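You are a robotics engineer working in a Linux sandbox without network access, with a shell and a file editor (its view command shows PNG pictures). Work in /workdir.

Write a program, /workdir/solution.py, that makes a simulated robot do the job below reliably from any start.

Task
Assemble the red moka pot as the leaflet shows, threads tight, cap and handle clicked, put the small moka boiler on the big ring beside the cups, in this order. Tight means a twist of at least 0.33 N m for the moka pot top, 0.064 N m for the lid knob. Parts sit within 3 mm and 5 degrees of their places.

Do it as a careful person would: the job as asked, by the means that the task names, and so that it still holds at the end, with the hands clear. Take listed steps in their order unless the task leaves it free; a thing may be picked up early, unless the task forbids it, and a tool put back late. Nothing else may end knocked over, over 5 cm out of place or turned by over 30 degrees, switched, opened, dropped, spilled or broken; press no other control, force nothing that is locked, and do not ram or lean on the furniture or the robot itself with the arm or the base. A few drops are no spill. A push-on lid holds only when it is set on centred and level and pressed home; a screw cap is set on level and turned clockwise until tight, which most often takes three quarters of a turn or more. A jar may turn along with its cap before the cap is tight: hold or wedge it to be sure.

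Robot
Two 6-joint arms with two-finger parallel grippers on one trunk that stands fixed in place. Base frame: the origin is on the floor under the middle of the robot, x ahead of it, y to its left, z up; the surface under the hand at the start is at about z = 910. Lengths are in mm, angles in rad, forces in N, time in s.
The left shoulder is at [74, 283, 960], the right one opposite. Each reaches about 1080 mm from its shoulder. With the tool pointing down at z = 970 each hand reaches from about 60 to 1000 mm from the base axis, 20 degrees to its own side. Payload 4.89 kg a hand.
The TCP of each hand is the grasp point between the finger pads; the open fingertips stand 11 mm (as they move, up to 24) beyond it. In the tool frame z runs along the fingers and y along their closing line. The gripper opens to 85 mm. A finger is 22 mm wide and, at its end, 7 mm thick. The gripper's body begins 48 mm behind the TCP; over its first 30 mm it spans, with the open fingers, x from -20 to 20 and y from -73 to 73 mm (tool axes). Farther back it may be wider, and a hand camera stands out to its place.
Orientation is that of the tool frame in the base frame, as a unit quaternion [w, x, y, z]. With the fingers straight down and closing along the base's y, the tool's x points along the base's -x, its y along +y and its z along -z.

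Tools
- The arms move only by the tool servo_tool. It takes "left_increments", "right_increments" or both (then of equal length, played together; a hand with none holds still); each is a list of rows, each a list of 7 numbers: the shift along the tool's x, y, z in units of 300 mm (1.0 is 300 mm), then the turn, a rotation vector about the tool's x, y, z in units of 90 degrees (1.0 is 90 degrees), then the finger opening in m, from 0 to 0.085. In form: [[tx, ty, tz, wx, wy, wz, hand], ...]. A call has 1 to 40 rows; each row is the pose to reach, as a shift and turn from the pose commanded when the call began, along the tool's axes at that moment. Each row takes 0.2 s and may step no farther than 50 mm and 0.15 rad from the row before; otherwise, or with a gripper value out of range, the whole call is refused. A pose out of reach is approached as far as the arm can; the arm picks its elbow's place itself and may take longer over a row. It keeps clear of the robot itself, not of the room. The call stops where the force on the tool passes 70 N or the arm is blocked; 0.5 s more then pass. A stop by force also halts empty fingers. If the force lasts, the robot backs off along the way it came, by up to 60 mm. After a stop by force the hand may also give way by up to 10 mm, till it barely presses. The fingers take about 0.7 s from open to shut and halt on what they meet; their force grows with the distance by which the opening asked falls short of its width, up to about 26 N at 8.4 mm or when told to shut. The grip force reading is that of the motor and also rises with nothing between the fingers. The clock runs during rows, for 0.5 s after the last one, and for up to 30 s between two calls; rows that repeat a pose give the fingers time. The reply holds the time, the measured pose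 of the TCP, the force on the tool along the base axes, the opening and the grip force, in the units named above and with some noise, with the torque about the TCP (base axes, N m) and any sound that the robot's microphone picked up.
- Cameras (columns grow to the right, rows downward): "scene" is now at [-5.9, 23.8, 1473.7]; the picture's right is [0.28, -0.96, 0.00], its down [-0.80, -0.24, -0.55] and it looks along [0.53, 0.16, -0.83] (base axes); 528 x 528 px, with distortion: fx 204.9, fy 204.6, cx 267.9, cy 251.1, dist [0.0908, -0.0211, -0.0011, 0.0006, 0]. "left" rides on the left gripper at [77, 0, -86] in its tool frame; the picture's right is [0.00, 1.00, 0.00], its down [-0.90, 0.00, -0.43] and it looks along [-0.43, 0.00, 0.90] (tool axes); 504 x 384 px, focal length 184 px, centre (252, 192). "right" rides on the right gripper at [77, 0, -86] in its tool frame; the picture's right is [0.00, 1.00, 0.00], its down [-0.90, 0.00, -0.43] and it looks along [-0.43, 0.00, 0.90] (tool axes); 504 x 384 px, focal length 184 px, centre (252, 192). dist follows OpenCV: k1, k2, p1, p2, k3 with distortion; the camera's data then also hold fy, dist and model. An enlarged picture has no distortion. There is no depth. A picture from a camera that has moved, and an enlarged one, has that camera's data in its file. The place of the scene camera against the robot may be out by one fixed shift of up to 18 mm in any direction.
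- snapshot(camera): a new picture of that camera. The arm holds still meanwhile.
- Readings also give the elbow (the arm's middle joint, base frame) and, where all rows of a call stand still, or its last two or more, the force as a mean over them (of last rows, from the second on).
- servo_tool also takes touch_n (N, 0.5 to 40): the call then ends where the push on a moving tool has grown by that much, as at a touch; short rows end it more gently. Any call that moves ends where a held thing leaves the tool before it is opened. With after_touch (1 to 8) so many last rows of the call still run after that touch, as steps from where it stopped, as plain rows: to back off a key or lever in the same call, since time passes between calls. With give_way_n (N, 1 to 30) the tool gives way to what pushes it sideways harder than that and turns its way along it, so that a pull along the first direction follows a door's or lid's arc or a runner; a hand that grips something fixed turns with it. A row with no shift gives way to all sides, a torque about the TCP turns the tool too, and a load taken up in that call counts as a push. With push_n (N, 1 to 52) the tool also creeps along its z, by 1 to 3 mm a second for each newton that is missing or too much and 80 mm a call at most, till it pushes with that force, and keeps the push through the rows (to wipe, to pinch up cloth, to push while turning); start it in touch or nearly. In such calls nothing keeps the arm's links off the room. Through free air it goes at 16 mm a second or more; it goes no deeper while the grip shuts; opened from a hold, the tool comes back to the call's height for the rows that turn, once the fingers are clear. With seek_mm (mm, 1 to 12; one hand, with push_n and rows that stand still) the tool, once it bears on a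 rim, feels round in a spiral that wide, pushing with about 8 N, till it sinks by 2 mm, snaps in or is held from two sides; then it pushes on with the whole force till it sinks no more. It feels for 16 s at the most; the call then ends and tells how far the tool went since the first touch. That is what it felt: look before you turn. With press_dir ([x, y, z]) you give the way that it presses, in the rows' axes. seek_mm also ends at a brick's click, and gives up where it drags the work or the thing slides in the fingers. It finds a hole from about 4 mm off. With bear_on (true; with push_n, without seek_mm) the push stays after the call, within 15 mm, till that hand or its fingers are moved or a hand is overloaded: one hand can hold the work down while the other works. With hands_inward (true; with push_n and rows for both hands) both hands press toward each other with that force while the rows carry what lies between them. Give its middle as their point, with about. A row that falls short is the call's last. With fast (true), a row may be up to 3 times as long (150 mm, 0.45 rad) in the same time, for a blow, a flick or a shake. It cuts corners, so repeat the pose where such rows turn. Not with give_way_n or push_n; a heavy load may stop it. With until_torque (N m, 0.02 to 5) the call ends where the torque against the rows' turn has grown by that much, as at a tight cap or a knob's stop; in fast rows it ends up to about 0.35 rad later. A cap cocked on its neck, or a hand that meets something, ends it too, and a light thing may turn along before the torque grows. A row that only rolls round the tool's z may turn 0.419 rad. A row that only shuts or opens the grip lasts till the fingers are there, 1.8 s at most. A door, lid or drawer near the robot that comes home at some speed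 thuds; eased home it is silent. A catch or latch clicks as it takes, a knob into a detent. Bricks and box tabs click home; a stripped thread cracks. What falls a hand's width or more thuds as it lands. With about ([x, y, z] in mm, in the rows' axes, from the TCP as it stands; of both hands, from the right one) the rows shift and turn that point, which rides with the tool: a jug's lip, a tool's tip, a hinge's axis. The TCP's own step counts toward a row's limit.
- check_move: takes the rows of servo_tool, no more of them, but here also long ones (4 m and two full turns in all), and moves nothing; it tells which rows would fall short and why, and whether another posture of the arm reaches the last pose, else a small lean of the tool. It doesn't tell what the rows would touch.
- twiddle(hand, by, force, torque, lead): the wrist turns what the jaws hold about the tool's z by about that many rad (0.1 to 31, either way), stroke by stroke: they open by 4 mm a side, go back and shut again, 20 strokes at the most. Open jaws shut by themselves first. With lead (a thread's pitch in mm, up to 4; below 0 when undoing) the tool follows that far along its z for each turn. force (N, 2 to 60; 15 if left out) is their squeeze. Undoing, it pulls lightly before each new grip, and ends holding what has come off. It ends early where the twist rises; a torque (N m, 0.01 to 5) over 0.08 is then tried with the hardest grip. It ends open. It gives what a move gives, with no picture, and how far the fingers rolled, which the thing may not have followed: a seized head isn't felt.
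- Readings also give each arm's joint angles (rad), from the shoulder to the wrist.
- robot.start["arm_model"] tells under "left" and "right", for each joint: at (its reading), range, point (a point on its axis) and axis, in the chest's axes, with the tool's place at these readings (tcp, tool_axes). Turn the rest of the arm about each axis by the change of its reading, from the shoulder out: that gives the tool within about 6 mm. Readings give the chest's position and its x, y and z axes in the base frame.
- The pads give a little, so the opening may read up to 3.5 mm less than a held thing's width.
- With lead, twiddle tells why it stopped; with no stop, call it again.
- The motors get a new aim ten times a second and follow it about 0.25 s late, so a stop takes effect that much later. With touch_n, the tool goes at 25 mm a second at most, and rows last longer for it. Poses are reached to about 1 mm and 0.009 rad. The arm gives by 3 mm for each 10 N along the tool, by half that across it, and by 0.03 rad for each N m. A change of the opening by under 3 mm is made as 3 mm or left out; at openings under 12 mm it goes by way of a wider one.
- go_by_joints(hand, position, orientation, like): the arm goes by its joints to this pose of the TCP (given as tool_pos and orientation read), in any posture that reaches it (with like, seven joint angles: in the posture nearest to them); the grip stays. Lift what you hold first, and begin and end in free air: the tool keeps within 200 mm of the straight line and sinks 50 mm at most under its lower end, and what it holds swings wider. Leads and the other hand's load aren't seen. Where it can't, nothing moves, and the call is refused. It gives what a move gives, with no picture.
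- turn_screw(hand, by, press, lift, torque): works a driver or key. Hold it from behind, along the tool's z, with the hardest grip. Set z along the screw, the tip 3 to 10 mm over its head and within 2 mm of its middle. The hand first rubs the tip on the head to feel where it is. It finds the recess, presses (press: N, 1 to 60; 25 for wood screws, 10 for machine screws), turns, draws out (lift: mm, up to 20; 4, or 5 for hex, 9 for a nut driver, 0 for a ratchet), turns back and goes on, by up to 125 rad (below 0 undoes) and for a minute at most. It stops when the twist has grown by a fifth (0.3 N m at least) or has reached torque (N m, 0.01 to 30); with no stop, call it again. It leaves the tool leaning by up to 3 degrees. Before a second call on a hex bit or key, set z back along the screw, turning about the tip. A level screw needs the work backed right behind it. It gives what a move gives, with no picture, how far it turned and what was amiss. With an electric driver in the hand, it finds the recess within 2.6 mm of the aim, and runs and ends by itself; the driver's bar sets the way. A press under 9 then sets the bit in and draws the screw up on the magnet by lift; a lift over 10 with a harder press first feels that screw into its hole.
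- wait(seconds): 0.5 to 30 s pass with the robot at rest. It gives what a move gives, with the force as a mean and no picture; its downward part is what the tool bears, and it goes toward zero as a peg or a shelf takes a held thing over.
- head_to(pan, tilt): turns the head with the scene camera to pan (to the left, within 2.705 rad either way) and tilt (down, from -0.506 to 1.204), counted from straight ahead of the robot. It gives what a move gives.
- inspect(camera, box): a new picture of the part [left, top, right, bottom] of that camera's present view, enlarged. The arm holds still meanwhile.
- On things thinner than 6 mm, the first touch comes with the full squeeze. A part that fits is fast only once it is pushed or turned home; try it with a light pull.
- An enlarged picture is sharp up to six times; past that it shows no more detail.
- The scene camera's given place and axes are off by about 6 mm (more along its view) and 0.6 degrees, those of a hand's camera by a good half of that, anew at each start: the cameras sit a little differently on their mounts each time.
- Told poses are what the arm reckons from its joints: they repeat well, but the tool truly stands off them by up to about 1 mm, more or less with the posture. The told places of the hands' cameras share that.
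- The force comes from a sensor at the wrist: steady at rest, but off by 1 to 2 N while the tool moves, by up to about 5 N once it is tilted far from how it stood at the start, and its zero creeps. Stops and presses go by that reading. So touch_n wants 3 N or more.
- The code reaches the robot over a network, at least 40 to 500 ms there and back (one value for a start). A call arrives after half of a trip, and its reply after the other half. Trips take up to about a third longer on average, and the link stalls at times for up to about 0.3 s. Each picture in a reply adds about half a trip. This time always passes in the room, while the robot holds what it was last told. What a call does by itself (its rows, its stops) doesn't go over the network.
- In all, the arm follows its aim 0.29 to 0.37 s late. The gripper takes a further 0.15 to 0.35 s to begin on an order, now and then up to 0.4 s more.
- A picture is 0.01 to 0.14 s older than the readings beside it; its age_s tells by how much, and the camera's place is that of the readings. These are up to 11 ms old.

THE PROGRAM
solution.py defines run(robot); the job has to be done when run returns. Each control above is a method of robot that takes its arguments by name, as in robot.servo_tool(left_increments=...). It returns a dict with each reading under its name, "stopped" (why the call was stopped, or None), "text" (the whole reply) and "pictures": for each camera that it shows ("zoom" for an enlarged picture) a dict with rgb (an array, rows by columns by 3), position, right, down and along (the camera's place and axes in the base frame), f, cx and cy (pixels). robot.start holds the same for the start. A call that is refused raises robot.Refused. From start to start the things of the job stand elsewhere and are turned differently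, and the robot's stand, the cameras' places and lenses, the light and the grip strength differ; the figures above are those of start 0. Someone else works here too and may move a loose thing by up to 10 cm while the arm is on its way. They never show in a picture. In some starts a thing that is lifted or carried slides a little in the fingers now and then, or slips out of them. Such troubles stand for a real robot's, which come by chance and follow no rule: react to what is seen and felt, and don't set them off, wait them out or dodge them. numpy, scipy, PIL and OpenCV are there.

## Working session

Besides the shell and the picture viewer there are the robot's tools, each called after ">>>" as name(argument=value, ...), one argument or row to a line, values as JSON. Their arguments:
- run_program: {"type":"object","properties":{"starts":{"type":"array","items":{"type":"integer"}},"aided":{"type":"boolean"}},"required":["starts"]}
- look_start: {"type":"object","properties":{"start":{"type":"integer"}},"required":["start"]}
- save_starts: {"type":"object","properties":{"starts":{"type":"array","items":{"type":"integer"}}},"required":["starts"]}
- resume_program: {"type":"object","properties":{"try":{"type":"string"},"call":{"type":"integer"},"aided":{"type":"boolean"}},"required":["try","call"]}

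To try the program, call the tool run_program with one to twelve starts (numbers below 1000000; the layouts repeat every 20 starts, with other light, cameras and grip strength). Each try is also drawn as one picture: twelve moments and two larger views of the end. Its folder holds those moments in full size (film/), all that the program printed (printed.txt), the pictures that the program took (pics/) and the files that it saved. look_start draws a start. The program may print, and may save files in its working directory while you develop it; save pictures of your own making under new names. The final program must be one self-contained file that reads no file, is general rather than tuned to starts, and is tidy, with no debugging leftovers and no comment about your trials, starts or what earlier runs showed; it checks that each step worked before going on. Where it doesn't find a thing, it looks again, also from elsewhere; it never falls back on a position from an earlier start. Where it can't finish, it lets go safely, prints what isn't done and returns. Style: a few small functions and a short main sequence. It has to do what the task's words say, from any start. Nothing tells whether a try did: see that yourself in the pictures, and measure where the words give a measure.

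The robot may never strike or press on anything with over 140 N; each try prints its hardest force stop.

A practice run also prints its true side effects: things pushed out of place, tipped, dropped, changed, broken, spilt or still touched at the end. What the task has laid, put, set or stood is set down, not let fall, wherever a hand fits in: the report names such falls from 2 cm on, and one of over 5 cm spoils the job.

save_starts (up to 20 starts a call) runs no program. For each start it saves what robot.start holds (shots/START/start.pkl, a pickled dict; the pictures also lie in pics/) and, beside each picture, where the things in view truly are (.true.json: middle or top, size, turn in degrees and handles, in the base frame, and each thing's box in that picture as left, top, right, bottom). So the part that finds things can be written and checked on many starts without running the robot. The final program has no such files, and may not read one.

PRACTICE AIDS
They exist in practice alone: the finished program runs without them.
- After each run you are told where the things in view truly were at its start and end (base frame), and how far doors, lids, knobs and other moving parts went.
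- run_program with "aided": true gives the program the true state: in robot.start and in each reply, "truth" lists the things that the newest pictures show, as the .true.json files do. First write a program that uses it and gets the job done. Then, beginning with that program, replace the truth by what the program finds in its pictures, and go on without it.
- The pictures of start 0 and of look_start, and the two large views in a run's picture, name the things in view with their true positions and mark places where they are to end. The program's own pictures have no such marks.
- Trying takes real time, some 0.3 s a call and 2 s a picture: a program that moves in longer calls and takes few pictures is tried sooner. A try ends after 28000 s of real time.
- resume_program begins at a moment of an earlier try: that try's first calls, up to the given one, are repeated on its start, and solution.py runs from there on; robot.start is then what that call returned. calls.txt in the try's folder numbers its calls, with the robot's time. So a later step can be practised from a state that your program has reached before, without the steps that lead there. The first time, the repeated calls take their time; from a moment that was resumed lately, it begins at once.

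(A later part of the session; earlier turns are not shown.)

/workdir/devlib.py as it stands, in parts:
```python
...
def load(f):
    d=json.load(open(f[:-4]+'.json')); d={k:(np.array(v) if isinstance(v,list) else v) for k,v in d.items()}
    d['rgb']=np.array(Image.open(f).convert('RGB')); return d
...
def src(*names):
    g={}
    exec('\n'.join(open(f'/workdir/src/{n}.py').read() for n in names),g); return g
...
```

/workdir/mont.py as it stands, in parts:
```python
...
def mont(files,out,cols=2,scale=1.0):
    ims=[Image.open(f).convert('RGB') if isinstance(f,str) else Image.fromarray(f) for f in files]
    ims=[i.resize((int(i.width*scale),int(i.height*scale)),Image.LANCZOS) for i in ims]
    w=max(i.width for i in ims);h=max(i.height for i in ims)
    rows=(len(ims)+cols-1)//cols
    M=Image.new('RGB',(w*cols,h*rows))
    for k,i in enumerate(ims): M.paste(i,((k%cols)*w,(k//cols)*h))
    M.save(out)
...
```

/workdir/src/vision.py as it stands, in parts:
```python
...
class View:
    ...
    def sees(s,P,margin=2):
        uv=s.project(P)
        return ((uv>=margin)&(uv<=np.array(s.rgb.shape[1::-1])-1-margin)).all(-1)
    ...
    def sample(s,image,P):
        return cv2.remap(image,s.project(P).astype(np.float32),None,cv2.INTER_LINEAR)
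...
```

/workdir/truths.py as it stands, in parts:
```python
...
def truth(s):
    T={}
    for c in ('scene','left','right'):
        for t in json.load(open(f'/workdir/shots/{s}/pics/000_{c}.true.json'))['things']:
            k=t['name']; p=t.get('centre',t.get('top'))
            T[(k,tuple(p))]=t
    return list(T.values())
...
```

```bash
cd /workdir; cat src/vision.py; cat src/calib.py
```

```text
from scipy.spatial import ConvexHull
def frame_of(axis,hint=(1.,0,0)):
    """Right-handed frame whose z is axis and whose x lies toward hint."""
    z=unit(axis); x=np.asarray(hint,float)-z*np.dot(hint,z)
    if np.linalg.norm(x)<1e-3: x=np.cross(z,(0,1.,0))
    x=unit(x); return np.c_[x,np.cross(z,x),z]

class View:
    def __init__(s,pic,mount=np.zeros(6),hand=None):
        A=np.c_[pic['right'],pic['down'],pic['along']]
        s.pic=pic; s.rgb=pic['rgb']; s.eye=pic['position']+A@mount[:3]; s.axes=A@turn(mount[3:6])
        s.f=pic['f']; s.centre=np.array([pic['cx'],pic['cy']])-0.5; s.hand=hand; s.maps={}
    def project(s,P):
        d=(P-s.eye)@s.axes
        return d[...,:2]/np.maximum(d[...,2:],1)*s.f+s.centre
    def on_plane(s,uv,z):
        d=np.concatenate([(uv-s.centre)/s.f,np.ones_like(uv[...,:1])],-1)@s.axes.T
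        return s.eye+d*(z-s.eye[2])/d[...,2:]
    def sees(s,P,margin=2):
        uv=s.project(P)
        return ((uv>=margin)&(uv<=np.array(s.rgb.shape[1::-1])-1-margin)).all(-1)
    def scale(s,P): return s.f/((P-s.eye)@s.axes[:,2])
    def sample(s,image,P):
        return cv2.remap(image,s.project(P).astype(np.float32),None,cv2.INTER_LINEAR)
    def edges(s,blur):
        if not s.maps:
            I=cv2.GaussianBlur(np.log(s.rgb.astype(np.float32)+30),(0,0),0.9)
            gx,gy=cv2.Sobel(I,-1,1,0)/8,cv2.Sobel(I,-1,0,1)/8
            c=((gx+1j*gy)**2).mean(-1); m=np.sqrt(abs(c)); a=np.angle(c)/2
            v,u=np.indices(m.shape,np.float32); du,dv=np.cos(a),np.sin(a)
            l,r=(cv2.remap(m,u+k*du,v+k*dv,cv2.INTER_LINEAR) for k in (-1,1))
            noise=np.percentile(m,30)
            w=np.clip((m-2.5*noise)/(m+2*noise+0.008),0,1)*(m>=l)*(m>r)/np.maximum(abs(du),abs(dv))
            k=0.5*(l-r)/np.minimum(l-2*m+r,-1e-9); on=w>0
            u,v,e=(u+k*du)[on],(v+k*dv)[on],(w*np.exp(2j*a))[on]
            E=np.zeros(m.shape,np.complex64)
            for i in (0,1):
                for j in (0,1):
                    x,y=np.floor(u)+i,np.floor(v)+j
                    np.add.at(E,(np.clip(y,0,m.shape[0]-1).astype(int),np.clip(x,0,m.shape[1]-1).astype(int)),e*(1-abs(u-x))*(1-abs(v-y)))
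            E[:2]=E[-2:]=E[:,:2]=E[:,-2:]=0
            s.maps[0]=np.dstack([E.real,E.imag])
        blur=round(1.4**round(math.log(max(blur,0.75),1.4)),2)
        if blur not in s.maps:
            E=cv2.GaussianBlur(s.maps[0],(0,0),blur)*np.float32(math.hypot(blur,0.4)*2.5)
            s.maps[blur]=E/np.maximum(1,np.linalg.norm(E,axis=-1,keepdims=True))
        return s.maps[blur],blur

class Turned:
    """Solid of revolution; section: (radius, height, weight of the edge there)."""
    def __init__(s,*section):
        s.section=np.array(section,float); s.radius,s.height=s.section[:,:2].max(0)
        m=np.zeros((int(s.height*4)+4,int(s.radius*4)+4),np.uint8)
        cv2.fillPoly(m,[np.round((s.section[:,:2]*4+[0,1])*16).astype(np.int32)],1,shift=4)
        s.solid=cv2.erode(m,np.ones((3,3),np.uint8)).astype(bool)
    def inside(s,Q):
        i=np.clip((Q[...,2]*4+1.5).astype(int),0,s.solid.shape[0]-1)
        return s.solid[i,np.minimum((np.hypot(Q[...,0],Q[...,1])*4+0.5).astype(int),s.solid.shape[1]-1)]
    def edges(s,eye,step):
        for r,z,w in s.section[s.section[:,2]>0]:
            n=max(12,round(6.3*r/step)); a=(np.arange(n)+0.5)*2*np.pi/n; ring=np.c_[np.cos(a),np.sin(a),0*a]
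            yield r*ring+z*Z,ring[:,[1,0,2]]*[-1,1,0],np.full(n,w*6.3*r/n)
        rho,az=math.hypot(*eye[:2]),math.atan2(eye[1],eye[0])
        for (r0,z0,_),(r1,z1,_) in zip(s.section,s.section[1:]):
            c=(r0+(r1-r0)/(z1-z0)*(eye[2]-z0))/max(rho,1e-6) if z1>z0+3 else 2
            for b in (az+math.acos(c),az-math.acos(c)) if abs(c)<0.95 else ():
                d=np.array([math.cos(b),math.sin(b),0])
                yield segment(r0*d+z0*Z,r1*d+z1*Z,1,step)

def segment(A,B,weight,step):
    length=np.linalg.norm(B-A); n=max(1,round(length/step))
    return A+(np.arange(n)[:,None]+0.5)/n*(B-A),np.tile((B-A)/length,(n,1)),np.full(n,weight*length/n)

class Block:
    """Convex prism: corners (x, z) drawn out to +-half along y; crease: weight of its inner edges."""
    def __init__(s,corners,half,crease=0.5,bevel=0,weight=1):
        C=np.array(corners,float); mid=C.mean(0); inner=C-bevel*np.sign(C-mid)
        hull=ConvexHull([(x,k*y,z) for Q,y in ((C,half-bevel),(inner,half)) for x,z in Q for k in (-1,1)])
        s.planes=hull.equations; s.crease=crease; s.weight=weight; s.lines=[]
        for i,(face,others) in enumerate(zip(hull.simplices,hull.neighbors)):
            for k,j in enumerate(others):
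                if i<j and s.planes[i,:3]@s.planes[j,:3]<0.999: s.lines.append((i,j,*hull.points[np.delete(face,k)]))
        s.faces=np.unique(s.planes.round(4),axis=0)
    def inside(s,Q): return (Q@s.faces[:,:3].T+s.faces[:,3]).max(-1)<-0.15
    def edges(s,eye,step):
        front=s.planes[:,:3]@eye+s.planes[:,3]>0
        for i,j,A,B in s.lines:
            w=(0,1,s.crease)[int(front[i])+int(front[j])]
            if w: yield segment(A,B,w*s.weight,step)

def box(x0,x1,z0,z1,half,**kw): return Block([(x0,z0),(x1,z0),(x1,z1),(x0,z1)],half,**kw)

class Shape:
    def __init__(s,*solids,size=None):
        s.solids=solids; s.radius,s.height=size or (solids[0].radius,solids[0].height)
    def outline(s,eye,n=48):
        """points, tangents, weights of the edges that an eye (in the part's frame) sees"""
        P,T,W=map(np.concatenate,zip(*(e for solid in s.solids for e in solid.edges(eye,6.3*s.radius/n))))
        d=eye-P; d/=np.linalg.norm(d,axis=1,keepdims=True)
        Q=P[:,None]+d[:,None]*np.arange(1,math.hypot(2*s.radius,s.height),1.2)[:,None]
        seen=~np.any([solid.inside(Q).any(1) for solid in s.solids],0)
        return P[seen],T[seen],W[seen]

def behind_fingers(view,P):
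    if view.hand is None: return np.zeros(len(P),bool)
    p,R,g=view.hand
    a,d=(view.eye-p)@R,(P-view.eye)@R; hidden=np.zeros(len(P),bool)
    for lo,hi in (([-12,g/2-0.3,-70],[12,g/2+16,tip(g)+1]),([-12,-g/2-16,-70],[12,-g/2+0.3,tip(g)+1])):
        t=np.sort(np.stack([(np.array(lo)-a)/d,(np.array(hi)-a)/d]),0)
        hidden|=t[0].max(1)<np.minimum(t[1].min(1),1)
    return hidden

class Outline:
    """The edges of a part as some views should see them, for scoring poses near one pose."""
    def __init__(s,shape,views,pos,R,basis,n=48,keep=None):
        s.mid=pos+R[:,2]*shape.height*0.7; s.basis=basis; s.parts=[]; s.total=1e-6
        for view in views:
            P,T,W=shape.outline((view.eye-pos)@R,n)
            ok=np.ones(len(P),bool) if keep is None else keep(P)
            P,T=pos+P@R.T,T@R.T
            ok&=view.sees(P)&~behind_fingers(view,P)
            if ok.sum()<3: continue
            P,T,W=P[ok],T[ok],W[ok]
            uv=view.project(P); t=view.project(P+T)-uv; length=np.linalg.norm(t,axis=1)+1e-9
            normal=t[:,::-1]*[1,-1]/length[:,None]; W=W*np.minimum(1,length/view.scale(s.mid))
            want=np.c_[normal[:,0]**2-normal[:,1]**2,2*normal.prod(1)]*W[:,None]
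            J=np.stack([((view.project(P+1e-3*(d[:3]+np.cross(d[3:],P-s.mid)))-uv)*normal).sum(1)*1e3 for d in basis.T],1)
            s.parts.append((view,P-s.mid,normal,want,J)); s.total+=W.sum()
    def moves(s,X):
        D=X@s.basis.T; return s.mid+D[:,:3],turn(D[:,3:])
    def rate(s,X,blur,pull=False):
        mids,Rs=s.moves(X); score=np.zeros(len(X)); k=X.shape[1]; H=np.zeros((len(X),k,k)); g=np.zeros((len(X),k))
        for view,P,normal,want,J in s.parts:
            E,px=view.edges(blur*view.scale(s.mid))
            uv=view.project(P@Rs.transpose(0,2,1)+mids[:,None])
            at=lambda d:(cv2.remap(E,(uv+d*normal).astype(np.float32),None,cv2.INTER_LINEAR)*want).sum(-1)/s.total
            here=at(0); score+=here.sum(1)
            if pull:
                l,r=np.maximum(at(-px),0),np.maximum(at(px),0); w=(l+r+np.maximum(here,0))/px**2
                H+=(w[...,None]*J).transpose(0,2,1)@J; g+=(2*(r-l)/px)@J
        return (score,H,g) if pull else score

def fit(shape,views,pos,R,spread,blur=1.5,fine=0.1,n=48,keep=None,axes=np.eye(3),starts=32,passes=3):
    """spread: standard deviations of the shift (mm) and the turn (rad) along axes."""
    rng=np.random.default_rng(0); spread=np.array(spread,float)
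    basis=(np.kron(np.eye(2),axes)*spread)[:,spread>0]; k=basis.shape[1]
    pos=np.array(pos,float); moved=np.zeros(k)
    near=np.minimum(1,np.array([1,1,1.5,.04,.04,.04])[spread>0]/spread[spread>0])
    for stage in range(passes):
        model=Outline(shape,views,pos,R,basis,n,keep)
        penalty=lambda X:0.002*((X+moved)**2).sum(1)
        if stage==0:
            X=rng.normal(size=(30*starts,k)); X=X[np.argsort(penalty(X)-model.rate(X,blur))[:starts]]
        else: X=rng.normal(size=(starts if stage<passes-1 else 1,k))*near
        X[0]=0
        for b in np.geomspace(max(fine,blur*(0.6,0.25,0.1)[stage]),fine,(12,10,4)[stage]):
            _,H,g=model.rate(X,b,True)
            X+=np.linalg.solve(H+0.02*np.eye(k),(g-0.004*(X+moved))[...,None])[...,0]
        score=model.rate(X,fine); best=np.argmax(score-penalty(X)); moved+=X[best]
        mid,Rd=model.moves(X[best:best+1]); pos,R=mid[0]+Rd[0]@(pos-model.mid),Rd[0]@R
    return pos,R,float(score[best])

SHAPES=dict(
 boiler=Shape(Turned((0,0,0),(34.5,0,.5),(35,8,0),(35,26,0),(33.8,36,0),(31.6,45,.7),(28,45,0),(28,56,0),(27,58,1),(25,58,1),(25,44,0),(32,26,0),(32,3,0),(0,3,0))),
 funnel=Shape(Turned((0,0,0),(4,0,1),(4,20,0),(24.7,30,1),(24.7,50.5,0),(27,50.5,0),(27,52,1),(22.4,52,1),(22.4,34,0),(18,30,0),(0,22,0))),
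 sieve=Shape(Turned((0,0,0),(21.5,0,.5),(21.5,17,1),(19.5,17,1),(19.5,2,.5),(0,2,0))),
 pad=Shape(Turned((0,0,0),(17,0,0),(18.5,1.5,1),(18.5,11.5,1),(17,13,.5),(0,13,0))),
 gasket=Shape(Turned((18,0,.5),(21.5,0,0),(21.5,2,0),(27,2,.7),(27,6,1),(18,6,1))),
 filter=Shape(Turned((0,0,0),(17.5,0,1),(17.5,3,0),(26.5,3,.5),(26.5,4.6,1),(0,4.6,0))),
 top=Shape(Turned((29,0,0),(31.5,0,.5),(31.5,22,0),(30.5,23,1),(33.4,81,1),(31.6,81,1),(28.5,26,0),(9,26,0),(6,63,0),(5.1,66,2),(0,66,0),(0,20,0),(29,20,0)),box(31,46.4,53.5,59.3,6.4),box(38,43,59.3,72.5,2.5,weight=2)),
 cap=Shape(Turned((6.5,0,1),(10,0,1),(10,9,.5),(9,9.5,0),(10,11,0),(10,14,1),(8,16,1),(0,16,0),(0,11,0),(6.5,11,0))),
 lid=Shape(Turned((0,0,0),(29.5,0,.5),(29.5,6.5,0),(34,6.5,.7),(34,9,1),(20,13,0),(2.5,14.5,0),(2.5,24,2),(0,24,0))),
 handle=Shape(box(-5.9,9.1,0,15.5,8,crease=.3,weight=2),box(-3.1,3.1,15.5,15.6,3.1,crease=0),box(-3.1,3.1,-.1,0,3.1,crease=0),Block([(10,15),(10,4),(14,1.7),(25,1.7),(25,13.5)],7.8,0,1.2),Block([(15,13.9),(15,-42),(26.6,-43.5),(27.2,-41),(28.8,9),(26,13.3)],7.8,0,1.2),size=(25,15.5)),
 knob=Shape(Turned((0,0,0),(9.5,0,1),(9.5,11,0),(12,13,1),(12,19.3,1),(10.3,21,1),(0,21,0))),
)
def flat_picture(view,origin,size,z):
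    """Band-passed top view of the plane at height z, 1 mm a pixel, and where it is bare stone."""
    G=np.dstack([*(np.indices(size)+np.reshape(origin,(2,1,1))),np.full(size,z)])
    rgb=cv2.remap(view.rgb,view.project(G).astype(np.float32),None,cv2.INTER_CUBIC).astype(np.float32)
    grey=np.log(rgb.mean(-1)+20)
    soft=cv2.GaussianBlur(rgb,(0,0),3)+10
    seen=view.sees(G); tint=np.log(soft[...,0]/soft[...,2]); tint-=np.percentile(tint[seen],35) if seen.any() else 0
    stone=cv2.erode((abs(tint)<0.15).astype(np.uint8),np.ones((19,19)))
    return cv2.GaussianBlur(grey,(0,0),0.9)-cv2.GaussianBlur(grey,(0,0),6),stone&cv2.erode(seen.astype(np.uint8),np.ones((47,47)),borderValue=0)

def speckle_matches(A,B,mask):
    corners=cv2.goodFeaturesToTrack(A,150,0.01,14,mask=mask,blockSize=11); out=[]
    for u,v in ([] if corners is None else corners[:,0].astype(int)):
        S=cv2.matchTemplate(B[v-22:v+23,u-22:u+23],A[v-9:v+10,u-9:u+10],cv2.TM_CCOEFF_NORMED)
        j,i=np.unravel_index(S.argmax(),S.shape)
        if S[j,i]>0.88 and 0<min(i,j) and max(i,j)<26:
            dj,di=(0.5*(l-r)/(l-2*m+r) for l,m,r in (S[j-1:j+2,i],S[j,i-1:i+2]))
            out.append([v,u,v+j-13+dj,u+i-13+di])
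    return np.reshape(out,(-1,2,2))

def calibrate(pics,table=910.,prior=1.0,verbose=False):
    x=np.zeros(7); sigma=np.array([3,3,3,.006,.006,.006,prior])
    for scales in ((3,1),(1,0.4)):
        views=[View(p,x[:6]) for p in pics]; z=table+x[6]
        eyes=np.array([v.eye[:2] for v in views]); origin=eyes.min(0)-250; size=tuple((np.ptp(eyes,axis=0)+500).astype(int))
        flats=[flat_picture(v,origin,size,z) for v in views]; pairs=[]
        for i,j in itertools.combinations(range(len(pics)),2):
            M=speckle_matches(flats[i][0],flats[j][0],flats[i][1]&flats[j][1])+origin
            M=np.concatenate([M,np.full((len(M),2,1),z)],-1)
            pairs.append((i,j,views[i].project(M[:,0]),views[j].project(M[:,1])))
        def misfit(x):
            V=[View(p,x[:6]) for p in pics]
            return np.concatenate([(V[i].on_plane(a,table+x[6])-V[j].on_plane(b,table+x[6]))[:,:2].ravel() for i,j,a,b in pairs])
        for s in scales:
            def cost(x):
                r=misfit(x)/s
                return np.r_[np.sign(r)*np.sqrt(np.log1p(r*r)),x/sigma]
            x=least_squares(cost,x,x_scale=sigma).x
    r=misfit(x)
    if verbose: print(x[:3],np.degrees(x[3:6]),x[6].round(2),'n',len(r)//2,'med',np.median(abs(r)).round(2),(abs(r)<1).mean().round(2))
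    return x[:6],table+x[6]
```

```bash
cd /workdir; cat src/exp.py; cat devlib.py mont.py truths.py mk.sh; cat src/t16.py
```

```text
CAL0={'left':np.r_[-0.9,-0.7,-2.7,np.radians([-.16,-.41,.33])],'right':np.r_[-2.4,-.7,3.8,np.radians([-.17,-.33,.2])]}
NAMES=dict(boiler='small moka boiler',funnel='moka pot funnel',sieve='sieve insert',pad='coffee pad',gasket='rubber gasket',filter='filter disc',top='moka pot top',cap='splash cap',handle='moka pot handle',lid='moka pot lid',knob='lid knob')
NP=[0]
def look(a,P,size):
    return View(a.zoom(P,size),CAL0[a.h],(a.p,a.R,a.opening))
def show(tag,shape,views,pos,R,sc,keep=None):
    print('  fit',tag,pos.round(1),np.degrees(R[:2,2]).round(1),round(sc,2))
    for v in views:
        im=(255*(v.rgb/255.)**0.75).astype(np.uint8)
        o=Outline(shape,[v],pos,R,np.eye(6),64,keep)
        for q in (v.project(o.mid+o.parts[0][1]) if o.parts else []): cv2.circle(im,(int(round(q[0])),int(round(q[1]))),1,(0,255,0),-1)
        cv2.putText(im,tag,(5,20),0,.6,(255,255,0),2)
        NP[0]+=1; Image.fromarray(im).save(f'ov_{NP[0]:03d}.jpg')
def two_views(a,top,R,size,g=None,h=75):
    V=[]
    for dx in (-70,0):
        a.go(top+R@[dx,0,-h],R,g=g,hold=1); V.append(look(a,top,size))
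    return V
def locate(a,n,pos,R=None,yaw=0,tilt=.1,g=None,keep=None):
    S=SHAPES[n]; V=two_views(a,pos+Z*S.height,down(yaw),2*S.radius+30,g)
    pos,R,sc=fit(S,V,pos,np.eye(3),[3,3,3,tilt,tilt,0],keep=keep); show(n,S,V,pos,R,sc,keep)
    return pos,R
def in_hand(a,n,rel,keep=None):
    S=SHAPES[n]; pos=a.p+a.R@rel[0]; R=a.R@rel[1]
    v=look(a,pos+R[:,2]*S.height*.7,2*S.radius+16)
    pos,R,sc=fit(S,[v],pos,R,[1.5,.5,1.5,.02,.06,0],axes=a.R,blur=1.2,keep=keep); show(n+' in hand',S,[v],pos,R,sc,keep)
    new=a.R.T@(pos-a.p),a.R.T@R
    print('  rel',rel[0].round(1),'->',new[0].round(1),np.degrees(new[1][:2,2]).round(1)); return new
def pick(a,n,pos,depth,squeeze=10,yaw=0,w=None):
    S=SHAPES[n]; w=w or 2*S.radius; g=min(85,w+12)
    a.go([pos[0],pos[1],1090],down(yaw),g=g)
    pos,R=locate(a,n,pos,yaw=yaw,tilt=.15)
    ax=R[:,2] if R[2,2]<np.cos(.04) else Z
    Rt=tilt_to(-ax,yaw); p=pos+R[:,2]*(S.height-depth)+ax*tip(w-(squeeze if n=='gasket' else 0))
    a.settle(p+ax*(depth+4),Rt,.4); a.go(p,Rt,step=5,touch_n=4); a.say('at '+n); a.grip(w-squeeze); a.say('grip')
    rel=a.R.T@(pos-a.p),a.R.T@R; rel[0][1]=0
    a.go(a.p+Z*20,step=10); a.go([a.p[0],a.p[1],1090],down(yaw))
    return rel
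def aligned(a,rel,pos,yaw=0):
    R=down(yaw); ax=R@rel[1][:,2]; c=np.cross(ax,Z); R=turn(c/max(1e-9,np.linalg.norm(c))*np.arccos(np.clip(ax[2],-1,1)))@R
    return pos-R@rel[0],R
def foot(T,n):
    t=T[NAMES[n]]; return np.array([*t['centre'][:2],t['foot_top_z'][0]])
def tr(robot,cam,*ns):
    T=things(robot.snapshot(camera=cam))
    for n in ns:
        t=T.get(NAMES[n]); print('  TRUE',n,t and (t['centre'],t['yaw'],t['tilt'],t['foot_top_z']))
import sys,json,glob; sys.path.insert(0,'/workdir/src')
import numpy as np
from PIL import Image
from mont import mont
def load(f):
    d=json.load(open(f[:-4]+'.json')); d={k:(np.array(v) if isinstance(v,list) else v) for k,v in d.items()}
    d['rgb']=np.array(Image.open(f).convert('RGB')); return d
def zooms(run): return [load(f) for f in sorted(glob.glob(glob.glob(f'/workdir/runs/{run:03d}_*')[0]+'/pics/*_zoom.png'))]
import cv2
CAL0={'left':np.r_[-0.9,-0.7,-2.7,np.radians([-.16,-.41,.33])],'right':np.r_[-2.4,-.7,3.8,np.radians([-.17,-.33,.2])]}
def src(*names):
    g={}
    exec('\n'.join(open(f'/workdir/src/{n}.py').read() for n in names),g); return g
def overlay(G,shape,v,pos,R,n=96,keep=None,up=1):
    im=cv2.resize((255*(v.rgb/255.)**0.75).astype(np.uint8),None,fx=up,fy=up,interpolation=cv2.INTER_CUBIC)
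    o=G['Outline'](shape,[v],pos,R,np.eye(6),n,keep)
    for q in ((v.project(o.mid+o.parts[0][1])+.5)*up-.5 if o.parts else []): cv2.circle(im,(int(round(q[0])),int(round(q[1]))),1,(0,255,0),-1)
    return im
import sys
from PIL import Image
def mont(files,out,cols=2,scale=1.0):
    ims=[Image.open(f).convert('RGB') if isinstance(f,str) else Image.fromarray(f) for f in files]
    ims=[i.resize((int(i.width*scale),int(i.height*scale)),Image.LANCZOS) for i in ims]
    w=max(i.width for i in ims);h=max(i.height for i in ims)
    rows=(len(ims)+cols-1)//cols
    M=Image.new('RGB',(w*cols,h*rows))
    for k,i in enumerate(ims): M.paste(i,((k%cols)*w,(k//cols)*h))
    M.save(out)
if __name__=='__main__':
    mont(sys.argv[4:],sys.argv[1],int(sys.argv[2]),float(sys.argv[3]))
import json,pickle,glob
def truth(s):
    T={}
    for c in ('scene','left','right'):
        for t in json.load(open(f'/workdir/shots/{s}/pics/000_{c}.true.json'))['things']:
            k=t['name']; p=t.get('centre',t.get('top'))
            T[(k,tuple(p))]=t
    return list(T.values())
if __name__=='__main__':
    import collections
    D=collections.defaultdict(list)
    for s in range(20):
        d=pickle.load(open(f'shots/{s}/start.pkl','rb'))
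        print(s,d['left_tool_pos'],d['right_tool_pos'],d['head pan, tilt'],d['chest position'], [d['pictures'][c]['f'] for c in ('scene','left','right')])
        for t in truth(s): D[t['name']].append((s,t))
    for k,v in D.items():
        print(k, {tuple(t['size']) for s,t in v})
        print('   ','; '.join(f"{s}:{[int(x) for x in t.get('centre',t.get('top'))]} y{int(t['yaw'])} t{t.get('tilt')}" for s,t in v))
#!/bin/bash
cat src/base.py "$@" > solution.py
def run(robot):
    import json
    L=Arm(robot,'left'); G=Arm(robot,'right'); T=things(robot.start); box=[110,0,394,216]
    G.go([400,-350,1300],down())
    def shot(a,p,R,box=box):
        a.go(p,R,hold=1); r=robot.inspect(camera=a.h,box=box); T.update(things(r))
        if np.linalg.norm(a.p-p)>2: print('short',p,a.p)
    L.read(G.r)
    for p,R in (([560,430,1230],down()),([520,330,1230],down(1.5)),([480,300,1150],tilt_to([.4,0,-1])),([620,300,1150],tilt_to([-.4,0,-1])),([540,250,1100],down(-2.2)),([520,150,1230],down(-1.5)),([560,130,1230],down()),([560,-120,1230],down())): shot(L,p,R)
    L.go([450,450,1300],down())
    for p,R in (([560,-230,1240],down()),([520,-100,1230],down(1.5)),([480,50,1150],tilt_to([.4,0,-1])),([580,30,1150],tilt_to([-.4,0,-1])),([540,50,1100],down(2.2)),([520,50,1230],down(-1.5)),([680,-100,1230],down())): shot(G,p,R)
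    T.update(things(robot.snapshot(camera='right')))
    G.go([400,-350,1300],down())
    T.update(things(robot.snapshot(camera='scene')))
    json.dump(T,open('truth.json','w'))
```

```bash
cd /workdir; ls runs/029_start0 runs/029_start0/pics; python3 mont.py /tmp/a.png 4 0.75 runs/029_start4/pics/*_zoom.png; python3 -c "
import json
T=json.load(open('runs/029_start4/truth.json'))
for k,v in T.items(): print(k,{a:b for a,b in v.items() if a not in('name','box')})
"; cat runs/029_start4/pics/003_zoom.json 2>/dev/null | head -50
```

```text
runs/029_start0:
calls.txt
film
film.png
pics
printed.txt
solution.py
truth.json

runs/029_start0/pics:
000_left.json
000_left.png
000_right.json
000_right.png
000_scene.json
000_scene.png
003_zoom.json
003_zoom.png
006_zoom.json
006_zoom.png
008_zoom.json
008_zoom.png
011_zoom.json
011_zoom.png
013_zoom.json
013_zoom.png
016_zoom.json
016_zoom.png
018_zoom.json
018_zoom.png
021_zoom.json
021_zoom.png
025_zoom.json
025_zoom.png
027_zoom.json
027_zoom.png
030_zoom.json
030_zoom.png
032_zoom.json
032_zoom.png
035_zoom.json
035_zoom.png
039_zoom.json
039_zoom.png
042_zoom.json
042_zoom.png
043_right.json
043_right.png
045_scene.json
045_scene.png
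small moka boiler {'centre': [472.0, 23.0, 939.0], 'size': [70.0, 75.0, 58.0], 'yaw': -25.0, 'tilt': 0, 'foot_top_z': [910.0, 968.0]}
moka pot funnel {'centre': [578.0, 391.0, 927.0], 'size': [54.0, 54.0, 52.0], 'yaw': 104.0, 'tilt': 56, 'foot_top_z': [882.0, 973.0]}
sieve insert {'centre': [360.0, 8.0, 918.0], 'size': [43.0, 43.0, 17.0], 'yaw': 163.0, 'tilt': 0, 'foot_top_z': [910.0, 927.0]}
coffee pad {'centre': [555.0, 271.0, 924.0], 'size': [37.0, 37.0, 13.0], 'yaw': 51.0, 'tilt': 0, 'foot_top_z': [918.0, 931.0]}
rubber gasket {'centre': [427.0, 286.0, 929.0], 'size': [54.0, 54.0, 6.0], 'yaw': -85.0, 'tilt': 0, 'foot_top_z': [926.0, 932.0]}
filter disc {'centre': [435.0, 187.0, 928.0], 'size': [53.0, 53.0, 5.0], 'yaw': -85.0, 'tilt': 0, 'foot_top_z': [926.0, 931.0]}
moka pot lid {'centre': [587.0, -249.0, 924.0], 'size': [68.0, 68.0, 24.0], 'yaw': 155.0, 'tilt': 5, 'foot_top_z': [909.0, 940.0]}
moka pot top {'centre': [485.0, -86.0, 955.0], 'size': [85.0, 67.0, 81.0], 'yaw': -169.0, 'tilt': 10, 'foot_top_z': [908.0, 1002.0]}
splash cap {'centre': [323.0, -109.0, 920.0], 'size': [20.0, 20.0, 16.0], 'yaw': -82.0, 'tilt': 90, 'foot_top_z': [908.0, 931.0]}
moka pot handle {'centre': [383.0, -201.0, 926.0], 'size': [34.0, 16.0, 59.0], 'yaw': -92.0, 'tilt': 90, 'foot_top_z': [918.0, 934.0]}
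lid knob {'centre': [376.0, -64.0, 920.0], 'size': [24.0, 24.0, 21.0], 'yaw': -12.0, 'tilt': 0, 'foot_top_z': [910.0, 931.0]}
big ring beside the cups {'top': [745.0, -295.0, 912.0], 'size': [190.0, 190.0], 'yaw': -90.0}
short beech board {'centre': [435.0, -217.0, 914.0], 'size': [220.0, 190.0, 8.0], 'yaw': -92.0, 'tilt': 0, 'foot_top_z': [910.0, 918.0]}
long beech board {'centre': [476.0, 240.0, 924.0], 'size': [260.0, 190.0, 28.0], 'yaw': -85.0, 'tilt': 0, 'foot_top_z': [910.0, 938.0]}
espresso cup {'centre': [750.0, -30.0, 938.0], 'size': [84.0, 60.0, 56.0], 'yaw': 110.0, 'tilt': 0, 'foot_top_z': [910.0, 966.0], 'handles': [[737.0, 6.0, 947.0]]}
saucer {'centre': [680.0, 160.0, 918.0], 'size': [120.0, 118.0, 16.0], 'yaw': -90.0, 'tilt': 0, 'foot_top_z': [910.0, 926.0]}
kitchen scale tare button {'centre': [664.0, 435.0, 929.0], 'handles': [[664.0, 435.0, 931.0]], 'moves': 'slides', 'axis': [0.0, 0.0, -1.0], 'now': -0.0, 'shut_open': [0.0, 2.0]}
kitchen scale {'centre': [750.0, 490.0, 919.0], 'size': [170.0, 220.0, 18.0], 'yaw': -90.0, 'tilt': 0, 'foot_top_z': [910.0, 928.0]}
moka pot leaflet {'centre': [445.0, -589.0, 1043.0], 'size': [420.0, 193.0, 265.0], 'yaw': -98.0, 'tilt': 0, 'foot_top_z': [910.0, 1175.0]}
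teaspoon {'centre': [730.0, 75.0, 917.0], 'size': [140.0, 29.0, 14.0], 'yaw': 5.0, 'tilt': 0, 'foot_top_z': [910.0, 924.0], 'handles': [[711.0, 73.0, 917.0]]}
sugar bowl lid {'centre': [885.0, 45.0, 986.0], 'size': [78.0, 78.0, 36.0], 'yaw': -90.0, 'tilt': 0, 'foot_top_z': [968.0, 1004.0], 'handles': [[885.0, 45.0, 1000.0]]}
{"position": [482.5, 430.8, 1316.0], "right": [0.001, 1.0, 0.0007], "down": [0.9021, -0.0013, 0.4314], "along": [0.4314, 0.0002, -0.9022], "f": 327.2, "cx": 252.0, "cy": 340.7, "age_s": 0.085}
```

View /tmp/a.png

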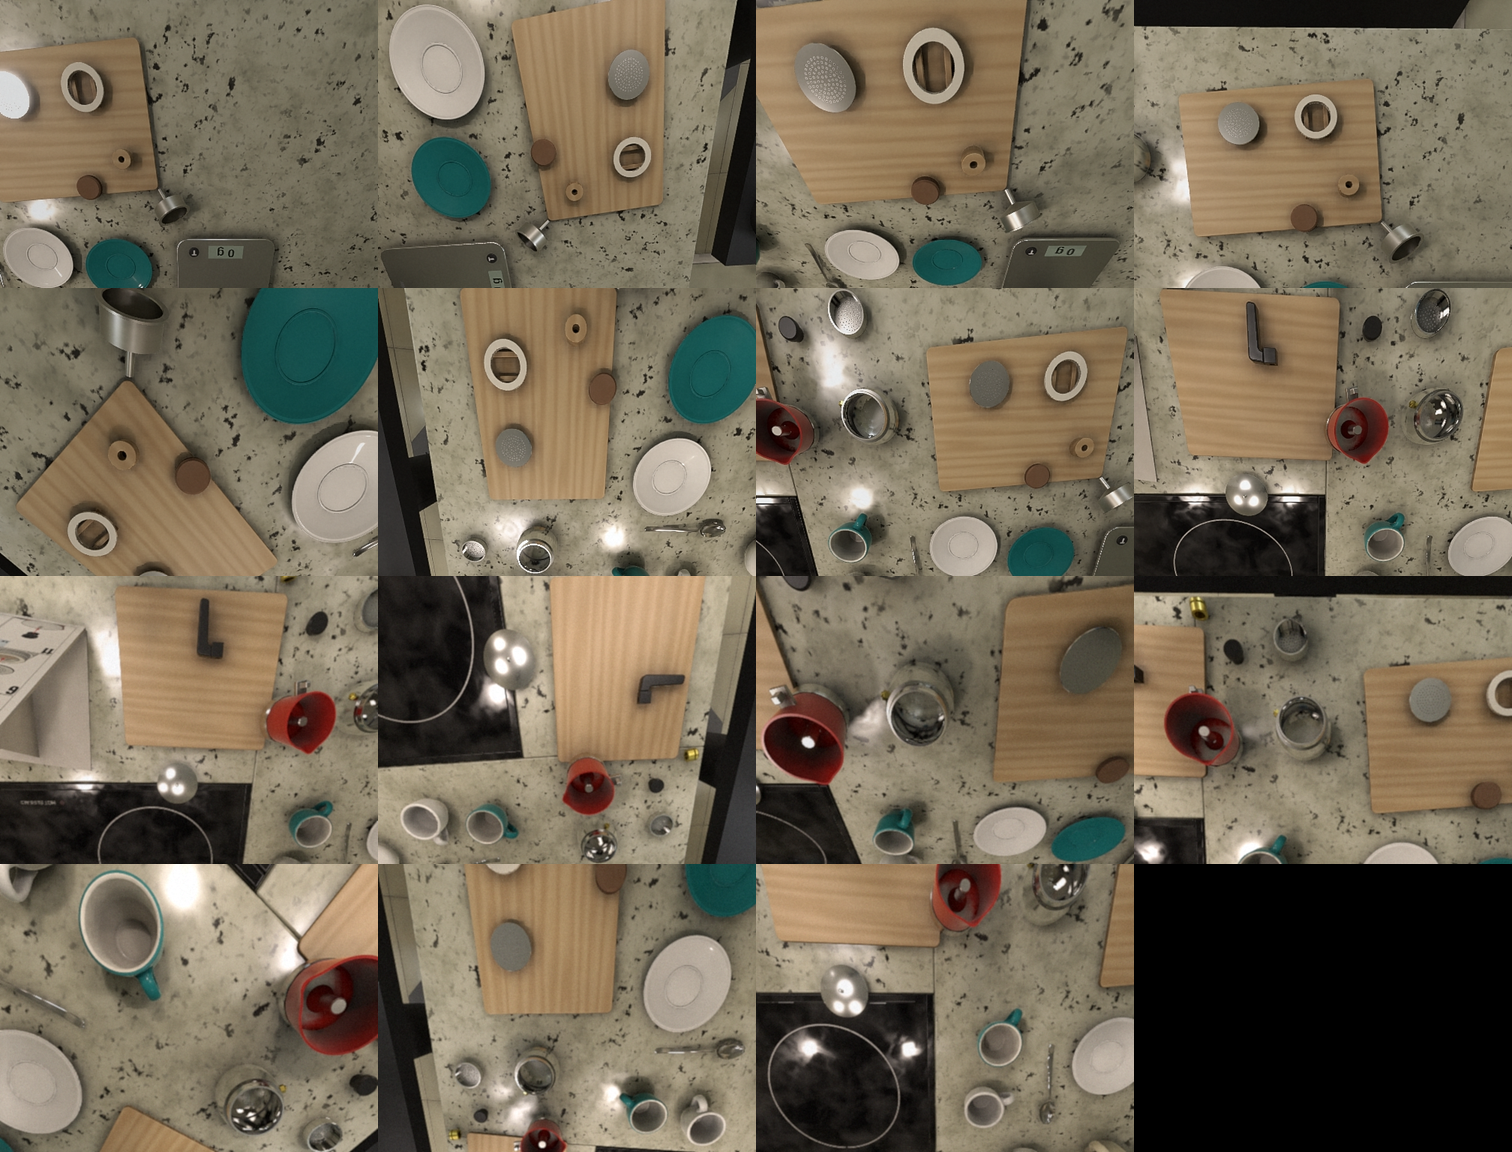

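```bash
cd /workdir; cat > ds.py <<'E'
import glob,json,pickle,os
from devlib import *
def folder(s): return glob.glob(f'/workdir/runs/0[23][09]_start{s}')[-1] if s else '/workdir/runs/029_start0'
def pics(s): return [load(f) for f in sorted(glob.glob(folder(s)+'/pics/*_zoom.png'))]
def truth(s): return json.load(open(folder(s)+'/truth.json'))
NAMES=dict(boiler='small moka boiler',funnel='moka pot funnel',sieve='sieve insert',pad='coffee pad',gasket='rubber gasket',filter='filter disc',top='moka pot top',cap='splash cap',handle='moka pot handle',lid='moka pot lid',knob='lid knob')
E
cat > cal3.py <<'E'
from ds import *
import time
G=src('base','vision','calib'); out={}
for s in range(20):
    P=pics(s); t=time.time(); print(s,end=' L ')
    l=G['calibrate'](P[:8],verbose=True); print('   R ',end='')
    r=G['calibrate'](P[8:],verbose=True); out[s]=(l,r)
print(time.time()-t)
pickle.dump(out,open('cal.pkl','wb'))
E
python3 cal3.py; python3 - <<'E'
from ds import *
import numpy as np
for s in range(20):
    T=truth(s); g=[]
    for n,N in NAMES.items():
        if N not in T: print(s,'missing',n); continue
        a=T[N]; ra=min(a['size'][:2])/2
        for M,b in T.items():
            if M==N or 'size' not in b or 'centre' not in b or 'board' in M or n=='handle': continue
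            if M in NAMES.values() and M<N: continue
            y=np.radians(b['yaw']); d=np.array(a['centre'][:2])-b['centre'][:2]
            if M in NAMES.values() or M=='saucer': gap=np.linalg.norm(d)-ra-min(b['size'][:2])/2
            else:
                q=abs(np.array([[np.cos(y),np.sin(y)],[-np.sin(y),np.cos(y)]])@d)-np.array(b['size'][:2])/2; gap=np.linalg.norm(np.maximum(q,0))-ra
            if gap<30: g.append(f'{n}-{M.split()[-1]} {gap:.0f}')
    print(s,g)
E
```

```text
0 L [-1.28 -0.66 -2.09] [-0.14 -0.31  0.13] -1.1 n 1132 med 0.21 0.91
   R [-2.28 -1.38  4.54] [-0.22 -0.27 -0.04] -0.04 n 690 med 0.25 0.82
1 L [ 1.56 -1.1   0.06] [ 0.13  0.05 -0.47] -0.38 n 1240 med 0.13 0.91
   R [ 0.48 -1.62  6.68] [ 0.25 -0.13 -0.21] 0.72 n 929 med 0.16 0.92
2 L [0.14 0.15 2.76] [-0.03  0.18  0.2 ] 0.46 n 1310 med 0.13 0.91
   R [ 0.79 -1.76 -1.41] [ 0.44  0.02 -0.13] 0.0 n 883 med 0.22 0.89
3 L [ 3.22 -0.44  1.14] [ 0.21 -0.09  0.19] -0.32 n 1379 med 0.14 0.92
   R [-2.08  2.77  2.85] [-0.23 -0.03 -0.42] -0.01 n 1093 med 0.22 0.9
4 L [-4.48  2.35  1.29] [-0.04  0.11 -0.12] 0.05 n 1046 med 0.14 0.91
   R [-0.64 -0.74 -4.88] [-0.35  0.16 -0.37] 1.81 n 978 med 0.2 0.88
5 L [ 2.19 -1.21 -3.23] [-0.04 -0.51  0.14] -0.11 n 1177 med 0.16 0.9
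   R [-2.73  1.58 -2.84] [ 0.06 -0.01 -0.32] -0.13 n 1168 med 0.22 0.86
6 L [ 4.77 -3.36 -1.64] [ 0.02 -0.03 -0.05] -0.17 n 1074 med 0.18 0.91
   R [-2.23  0.02 -5.72] [-0.22 -0.14 -0.  ] 0.18 n 824 med 0.24 0.85
7 L [-1.12 -3.1  -1.08] [-0.84  0.06 -0.51] 0.25 n 1172 med 0.13 0.92
   R [-0.57 -2.19 -1.06] [ 0.02 -0.04 -0.12] 0.41 n 1124 med 0.1 0.96
8 L [-1.28 -0.19 -3.96] [-0.46 -0.36 -0.12] 0.24 n 1367 med 0.18 0.94
   R [ 0.79 -0.13  3.7 ] [-0.08 -0.12 -0.16] -0.03 n 1125 med 0.13 0.95
9 L [ 2.24 -0.98 -1.9 ] [ 0.08  0.49 -0.03] -0.48 n 1020 med 0.16 0.96
   R [ 3.34  1.77 -6.43] [-0.01  0.24  0.28] 0.82 n 496 med 0.21 0.92
10 L [-1.83 -1.71 -2.15] [ 0.17 -0.23  0.1 ] -0.1 n 1074 med 0.15 0.99
   R [ 2.58 -0.45  0.22] [ 0.1   0.05 -0.37] 0.17 n 700 med 0.18 0.97
11 L [2.63 0.29 5.74] [ 0.22 -0.22 -0.03] 0.11 n 1069 med 0.09 0.93
   R [-0.3   1.85  7.2 ] [-0.21 -0.13 -0.26] -0.04 n 870 med 0.15 0.93
12 L [-2.17 -0.49  0.89] [-0.17  0.05  0.15] -0.1 n 1202 med 0.19 0.92
   R [ 3.05  2.64 -3.38] [0.03 0.25 0.3 ] 0.6 n 924 med 0.14 0.93
13 L [ 0.52 -1.82  0.36] [0.33 0.04 0.01] 0.55 n 794 med 0.16 0.98
   R [-0.35 -3.94 -0.82] [ 0.17 -0.53  0.33] -0.85 n 475 med 0.15 0.94
14 L [-0.03  3.09  4.3 ] [0.18 0.27 0.18] -0.4 n 1043 med 0.11 0.99
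   R [-0.91 -2.48 -0.79] [-0.59  0.24  0.17] 0.18 n 668 med 0.16 0.98
15 L [-6.29 -1.76  5.51] [-0.28  0.04  0.29] -0.36 n 1428 med 0.15 0.93
   R [ 0.17 -2.4  -0.49] [-0.1   0.03 -0.05] 0.56 n 1045 med 0.1 0.94
16 L [ 2.19  1.1  -2.92] [-0.3 -0.4 -0.2] -0.28 n 1109 med 0.18 0.88
   R [-0.73  0.29 -5.6 ] [ 0.22  0.17 -0.25] 0.57 n 1145 med 0.16 0.91
17 L [-0.98 -1.82 -0.88] [-0.09 -0.15  0.07] -1.92 n 1044 med 0.19 0.99
   R [ 1.48 -2.42 -5.21] [ 0.09 -0.07 -0.13] 0.22 n 607 med 0.27 0.92
18 L [ 2.3  -2.32 -2.26] [ 0.22 -0.02 -0.31] -0.06 n 813 med 0.14 0.95
   R [-1.85  1.71  0.45] [ 0.45  0.32 -0.06] 1.01 n 775 med 0.18 0.94
19 L [-4.77  0.69  4.02] [ 0.02 -0.05 -0.07] -0.69 n 1251 med 0.11 0.9
   R [-1.77 -2.1  -0.76] [0.14 0.09 0.28] 0.43 n 954 med 0.2 0.91
4.70285964012146
0 []
1 []
2 ['sieve-saucer 25']
3 []
4 []
5 []
6 []
7 []
8 ['funnel-gasket 29']
9 ['pad-lid 25', 'lid-cap 26']
10 []
11 []
12 ['gasket-insert 20']
13 ['knob-cap 21']
14 []
15 []
16 ['sieve-boiler 22', 'top-boiler 30']
17 []
18 ['gasket-insert 27']
19 ['filter-insert 29']
```

```bash
cd /workdir; python3 - <<'E'
from ds import *
mont([pics(s)[7]['rgb'] for s in range(20)],'/tmp/a.png',5,0.72)
E
```

```text
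(no output)
```

View /tmp/a.png

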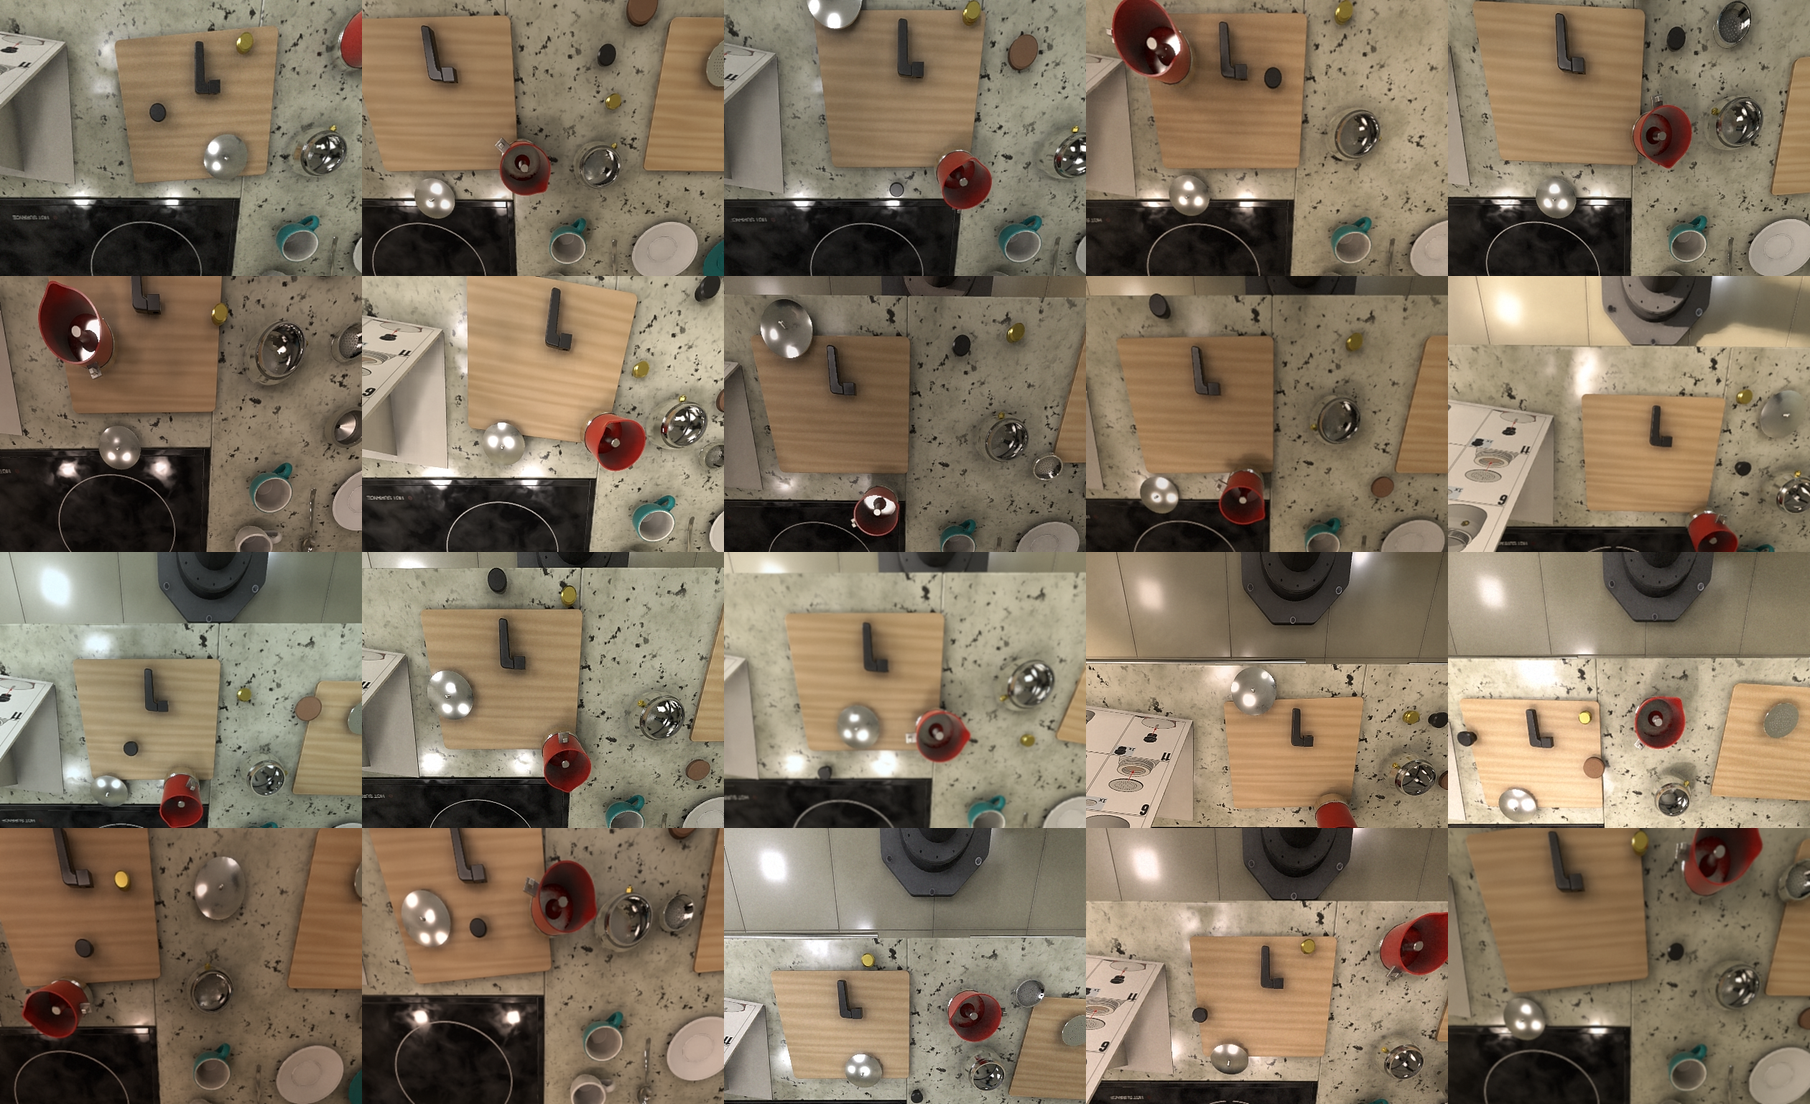

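```bash
cd /workdir; cat >> ds.py <<'E'
def views(G,s):
    cal=pickle.load(open('/workdir/cal.pkl','rb'))[s]
    return [G['View'](p,cal[i>=8][0]) for i,p in enumerate(pics(s))]
E
cat > fl1.py <<'E'
from ds import *
import time,itertools
G=src('base','vision','calib')
def bare(V,origin,size,step=1.5):
    n=(np.array(size)/step).astype(int); best=np.zeros(n,np.float32)
    smooth=lambda a,s:cv2.GaussianBlur(a,(0,0),s)
    for z in (910,918):
        P=np.dstack([*(np.indices(n)*step+np.reshape(origin,(2,1,1))),np.full(n,z)]); F=[]
        for v in V:
            g=v.sample(np.log(v.rgb.astype(np.float32).mean(-1)+20),P); g=smooth(g,.8)-smooth(g,3)
            seen=cv2.erode(v.sees(P).astype(np.uint8),np.ones((9,9)))
            F.append((g*seen/np.sqrt(smooth(g*g,3)+1e-6),seen,v.eye))
        num=den=0
        for (a,sa,ea),(b,sb,eb) in itertools.combinations(F,2):
            if np.linalg.norm(ea-eb)>80: num=num+a*b; den=den+(a*a*sb+b*b*sa)/2
        best=np.maximum(best,smooth(num,3)/(smooth(den,3)+.05))
    return best
def mosaic(V,origin,size,step=1.5,z=914):
    n=(np.array(size)/step).astype(int)
    P=np.dstack([*(np.indices(n)*step+np.reshape(origin,(2,1,1))),np.full(n,z)]); out=np.zeros((*n,3),np.uint8); d=np.full(n,1e9)
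    for v in V:
        e=np.linalg.norm(P[...,:2]-v.eye[:2],axis=-1)+1e9*~v.sees(P); m=e<d; out[m]=v.sample(v.rgb,P)[m]; d[m]=e[m]
    return out
if __name__=='__main__':
    ims=[]
    for s in (4,12,16,13):
        V=views(G,s); t=time.time(); b=bare(V,(260,-450),(540,1080)); print(time.time()-t)
        ims+=[mosaic(V,(260,-450),(540,1080)),np.repeat((np.clip(b,0,1)*255).astype(np.uint8)[...,None],3,2)]
    mont(ims,'/tmp/a.png',2,1)
E
python3 fl1.py
```

```text
1.0273830890655518
0.9684460163116455
0.9417243003845215
0.9653804302215576
```

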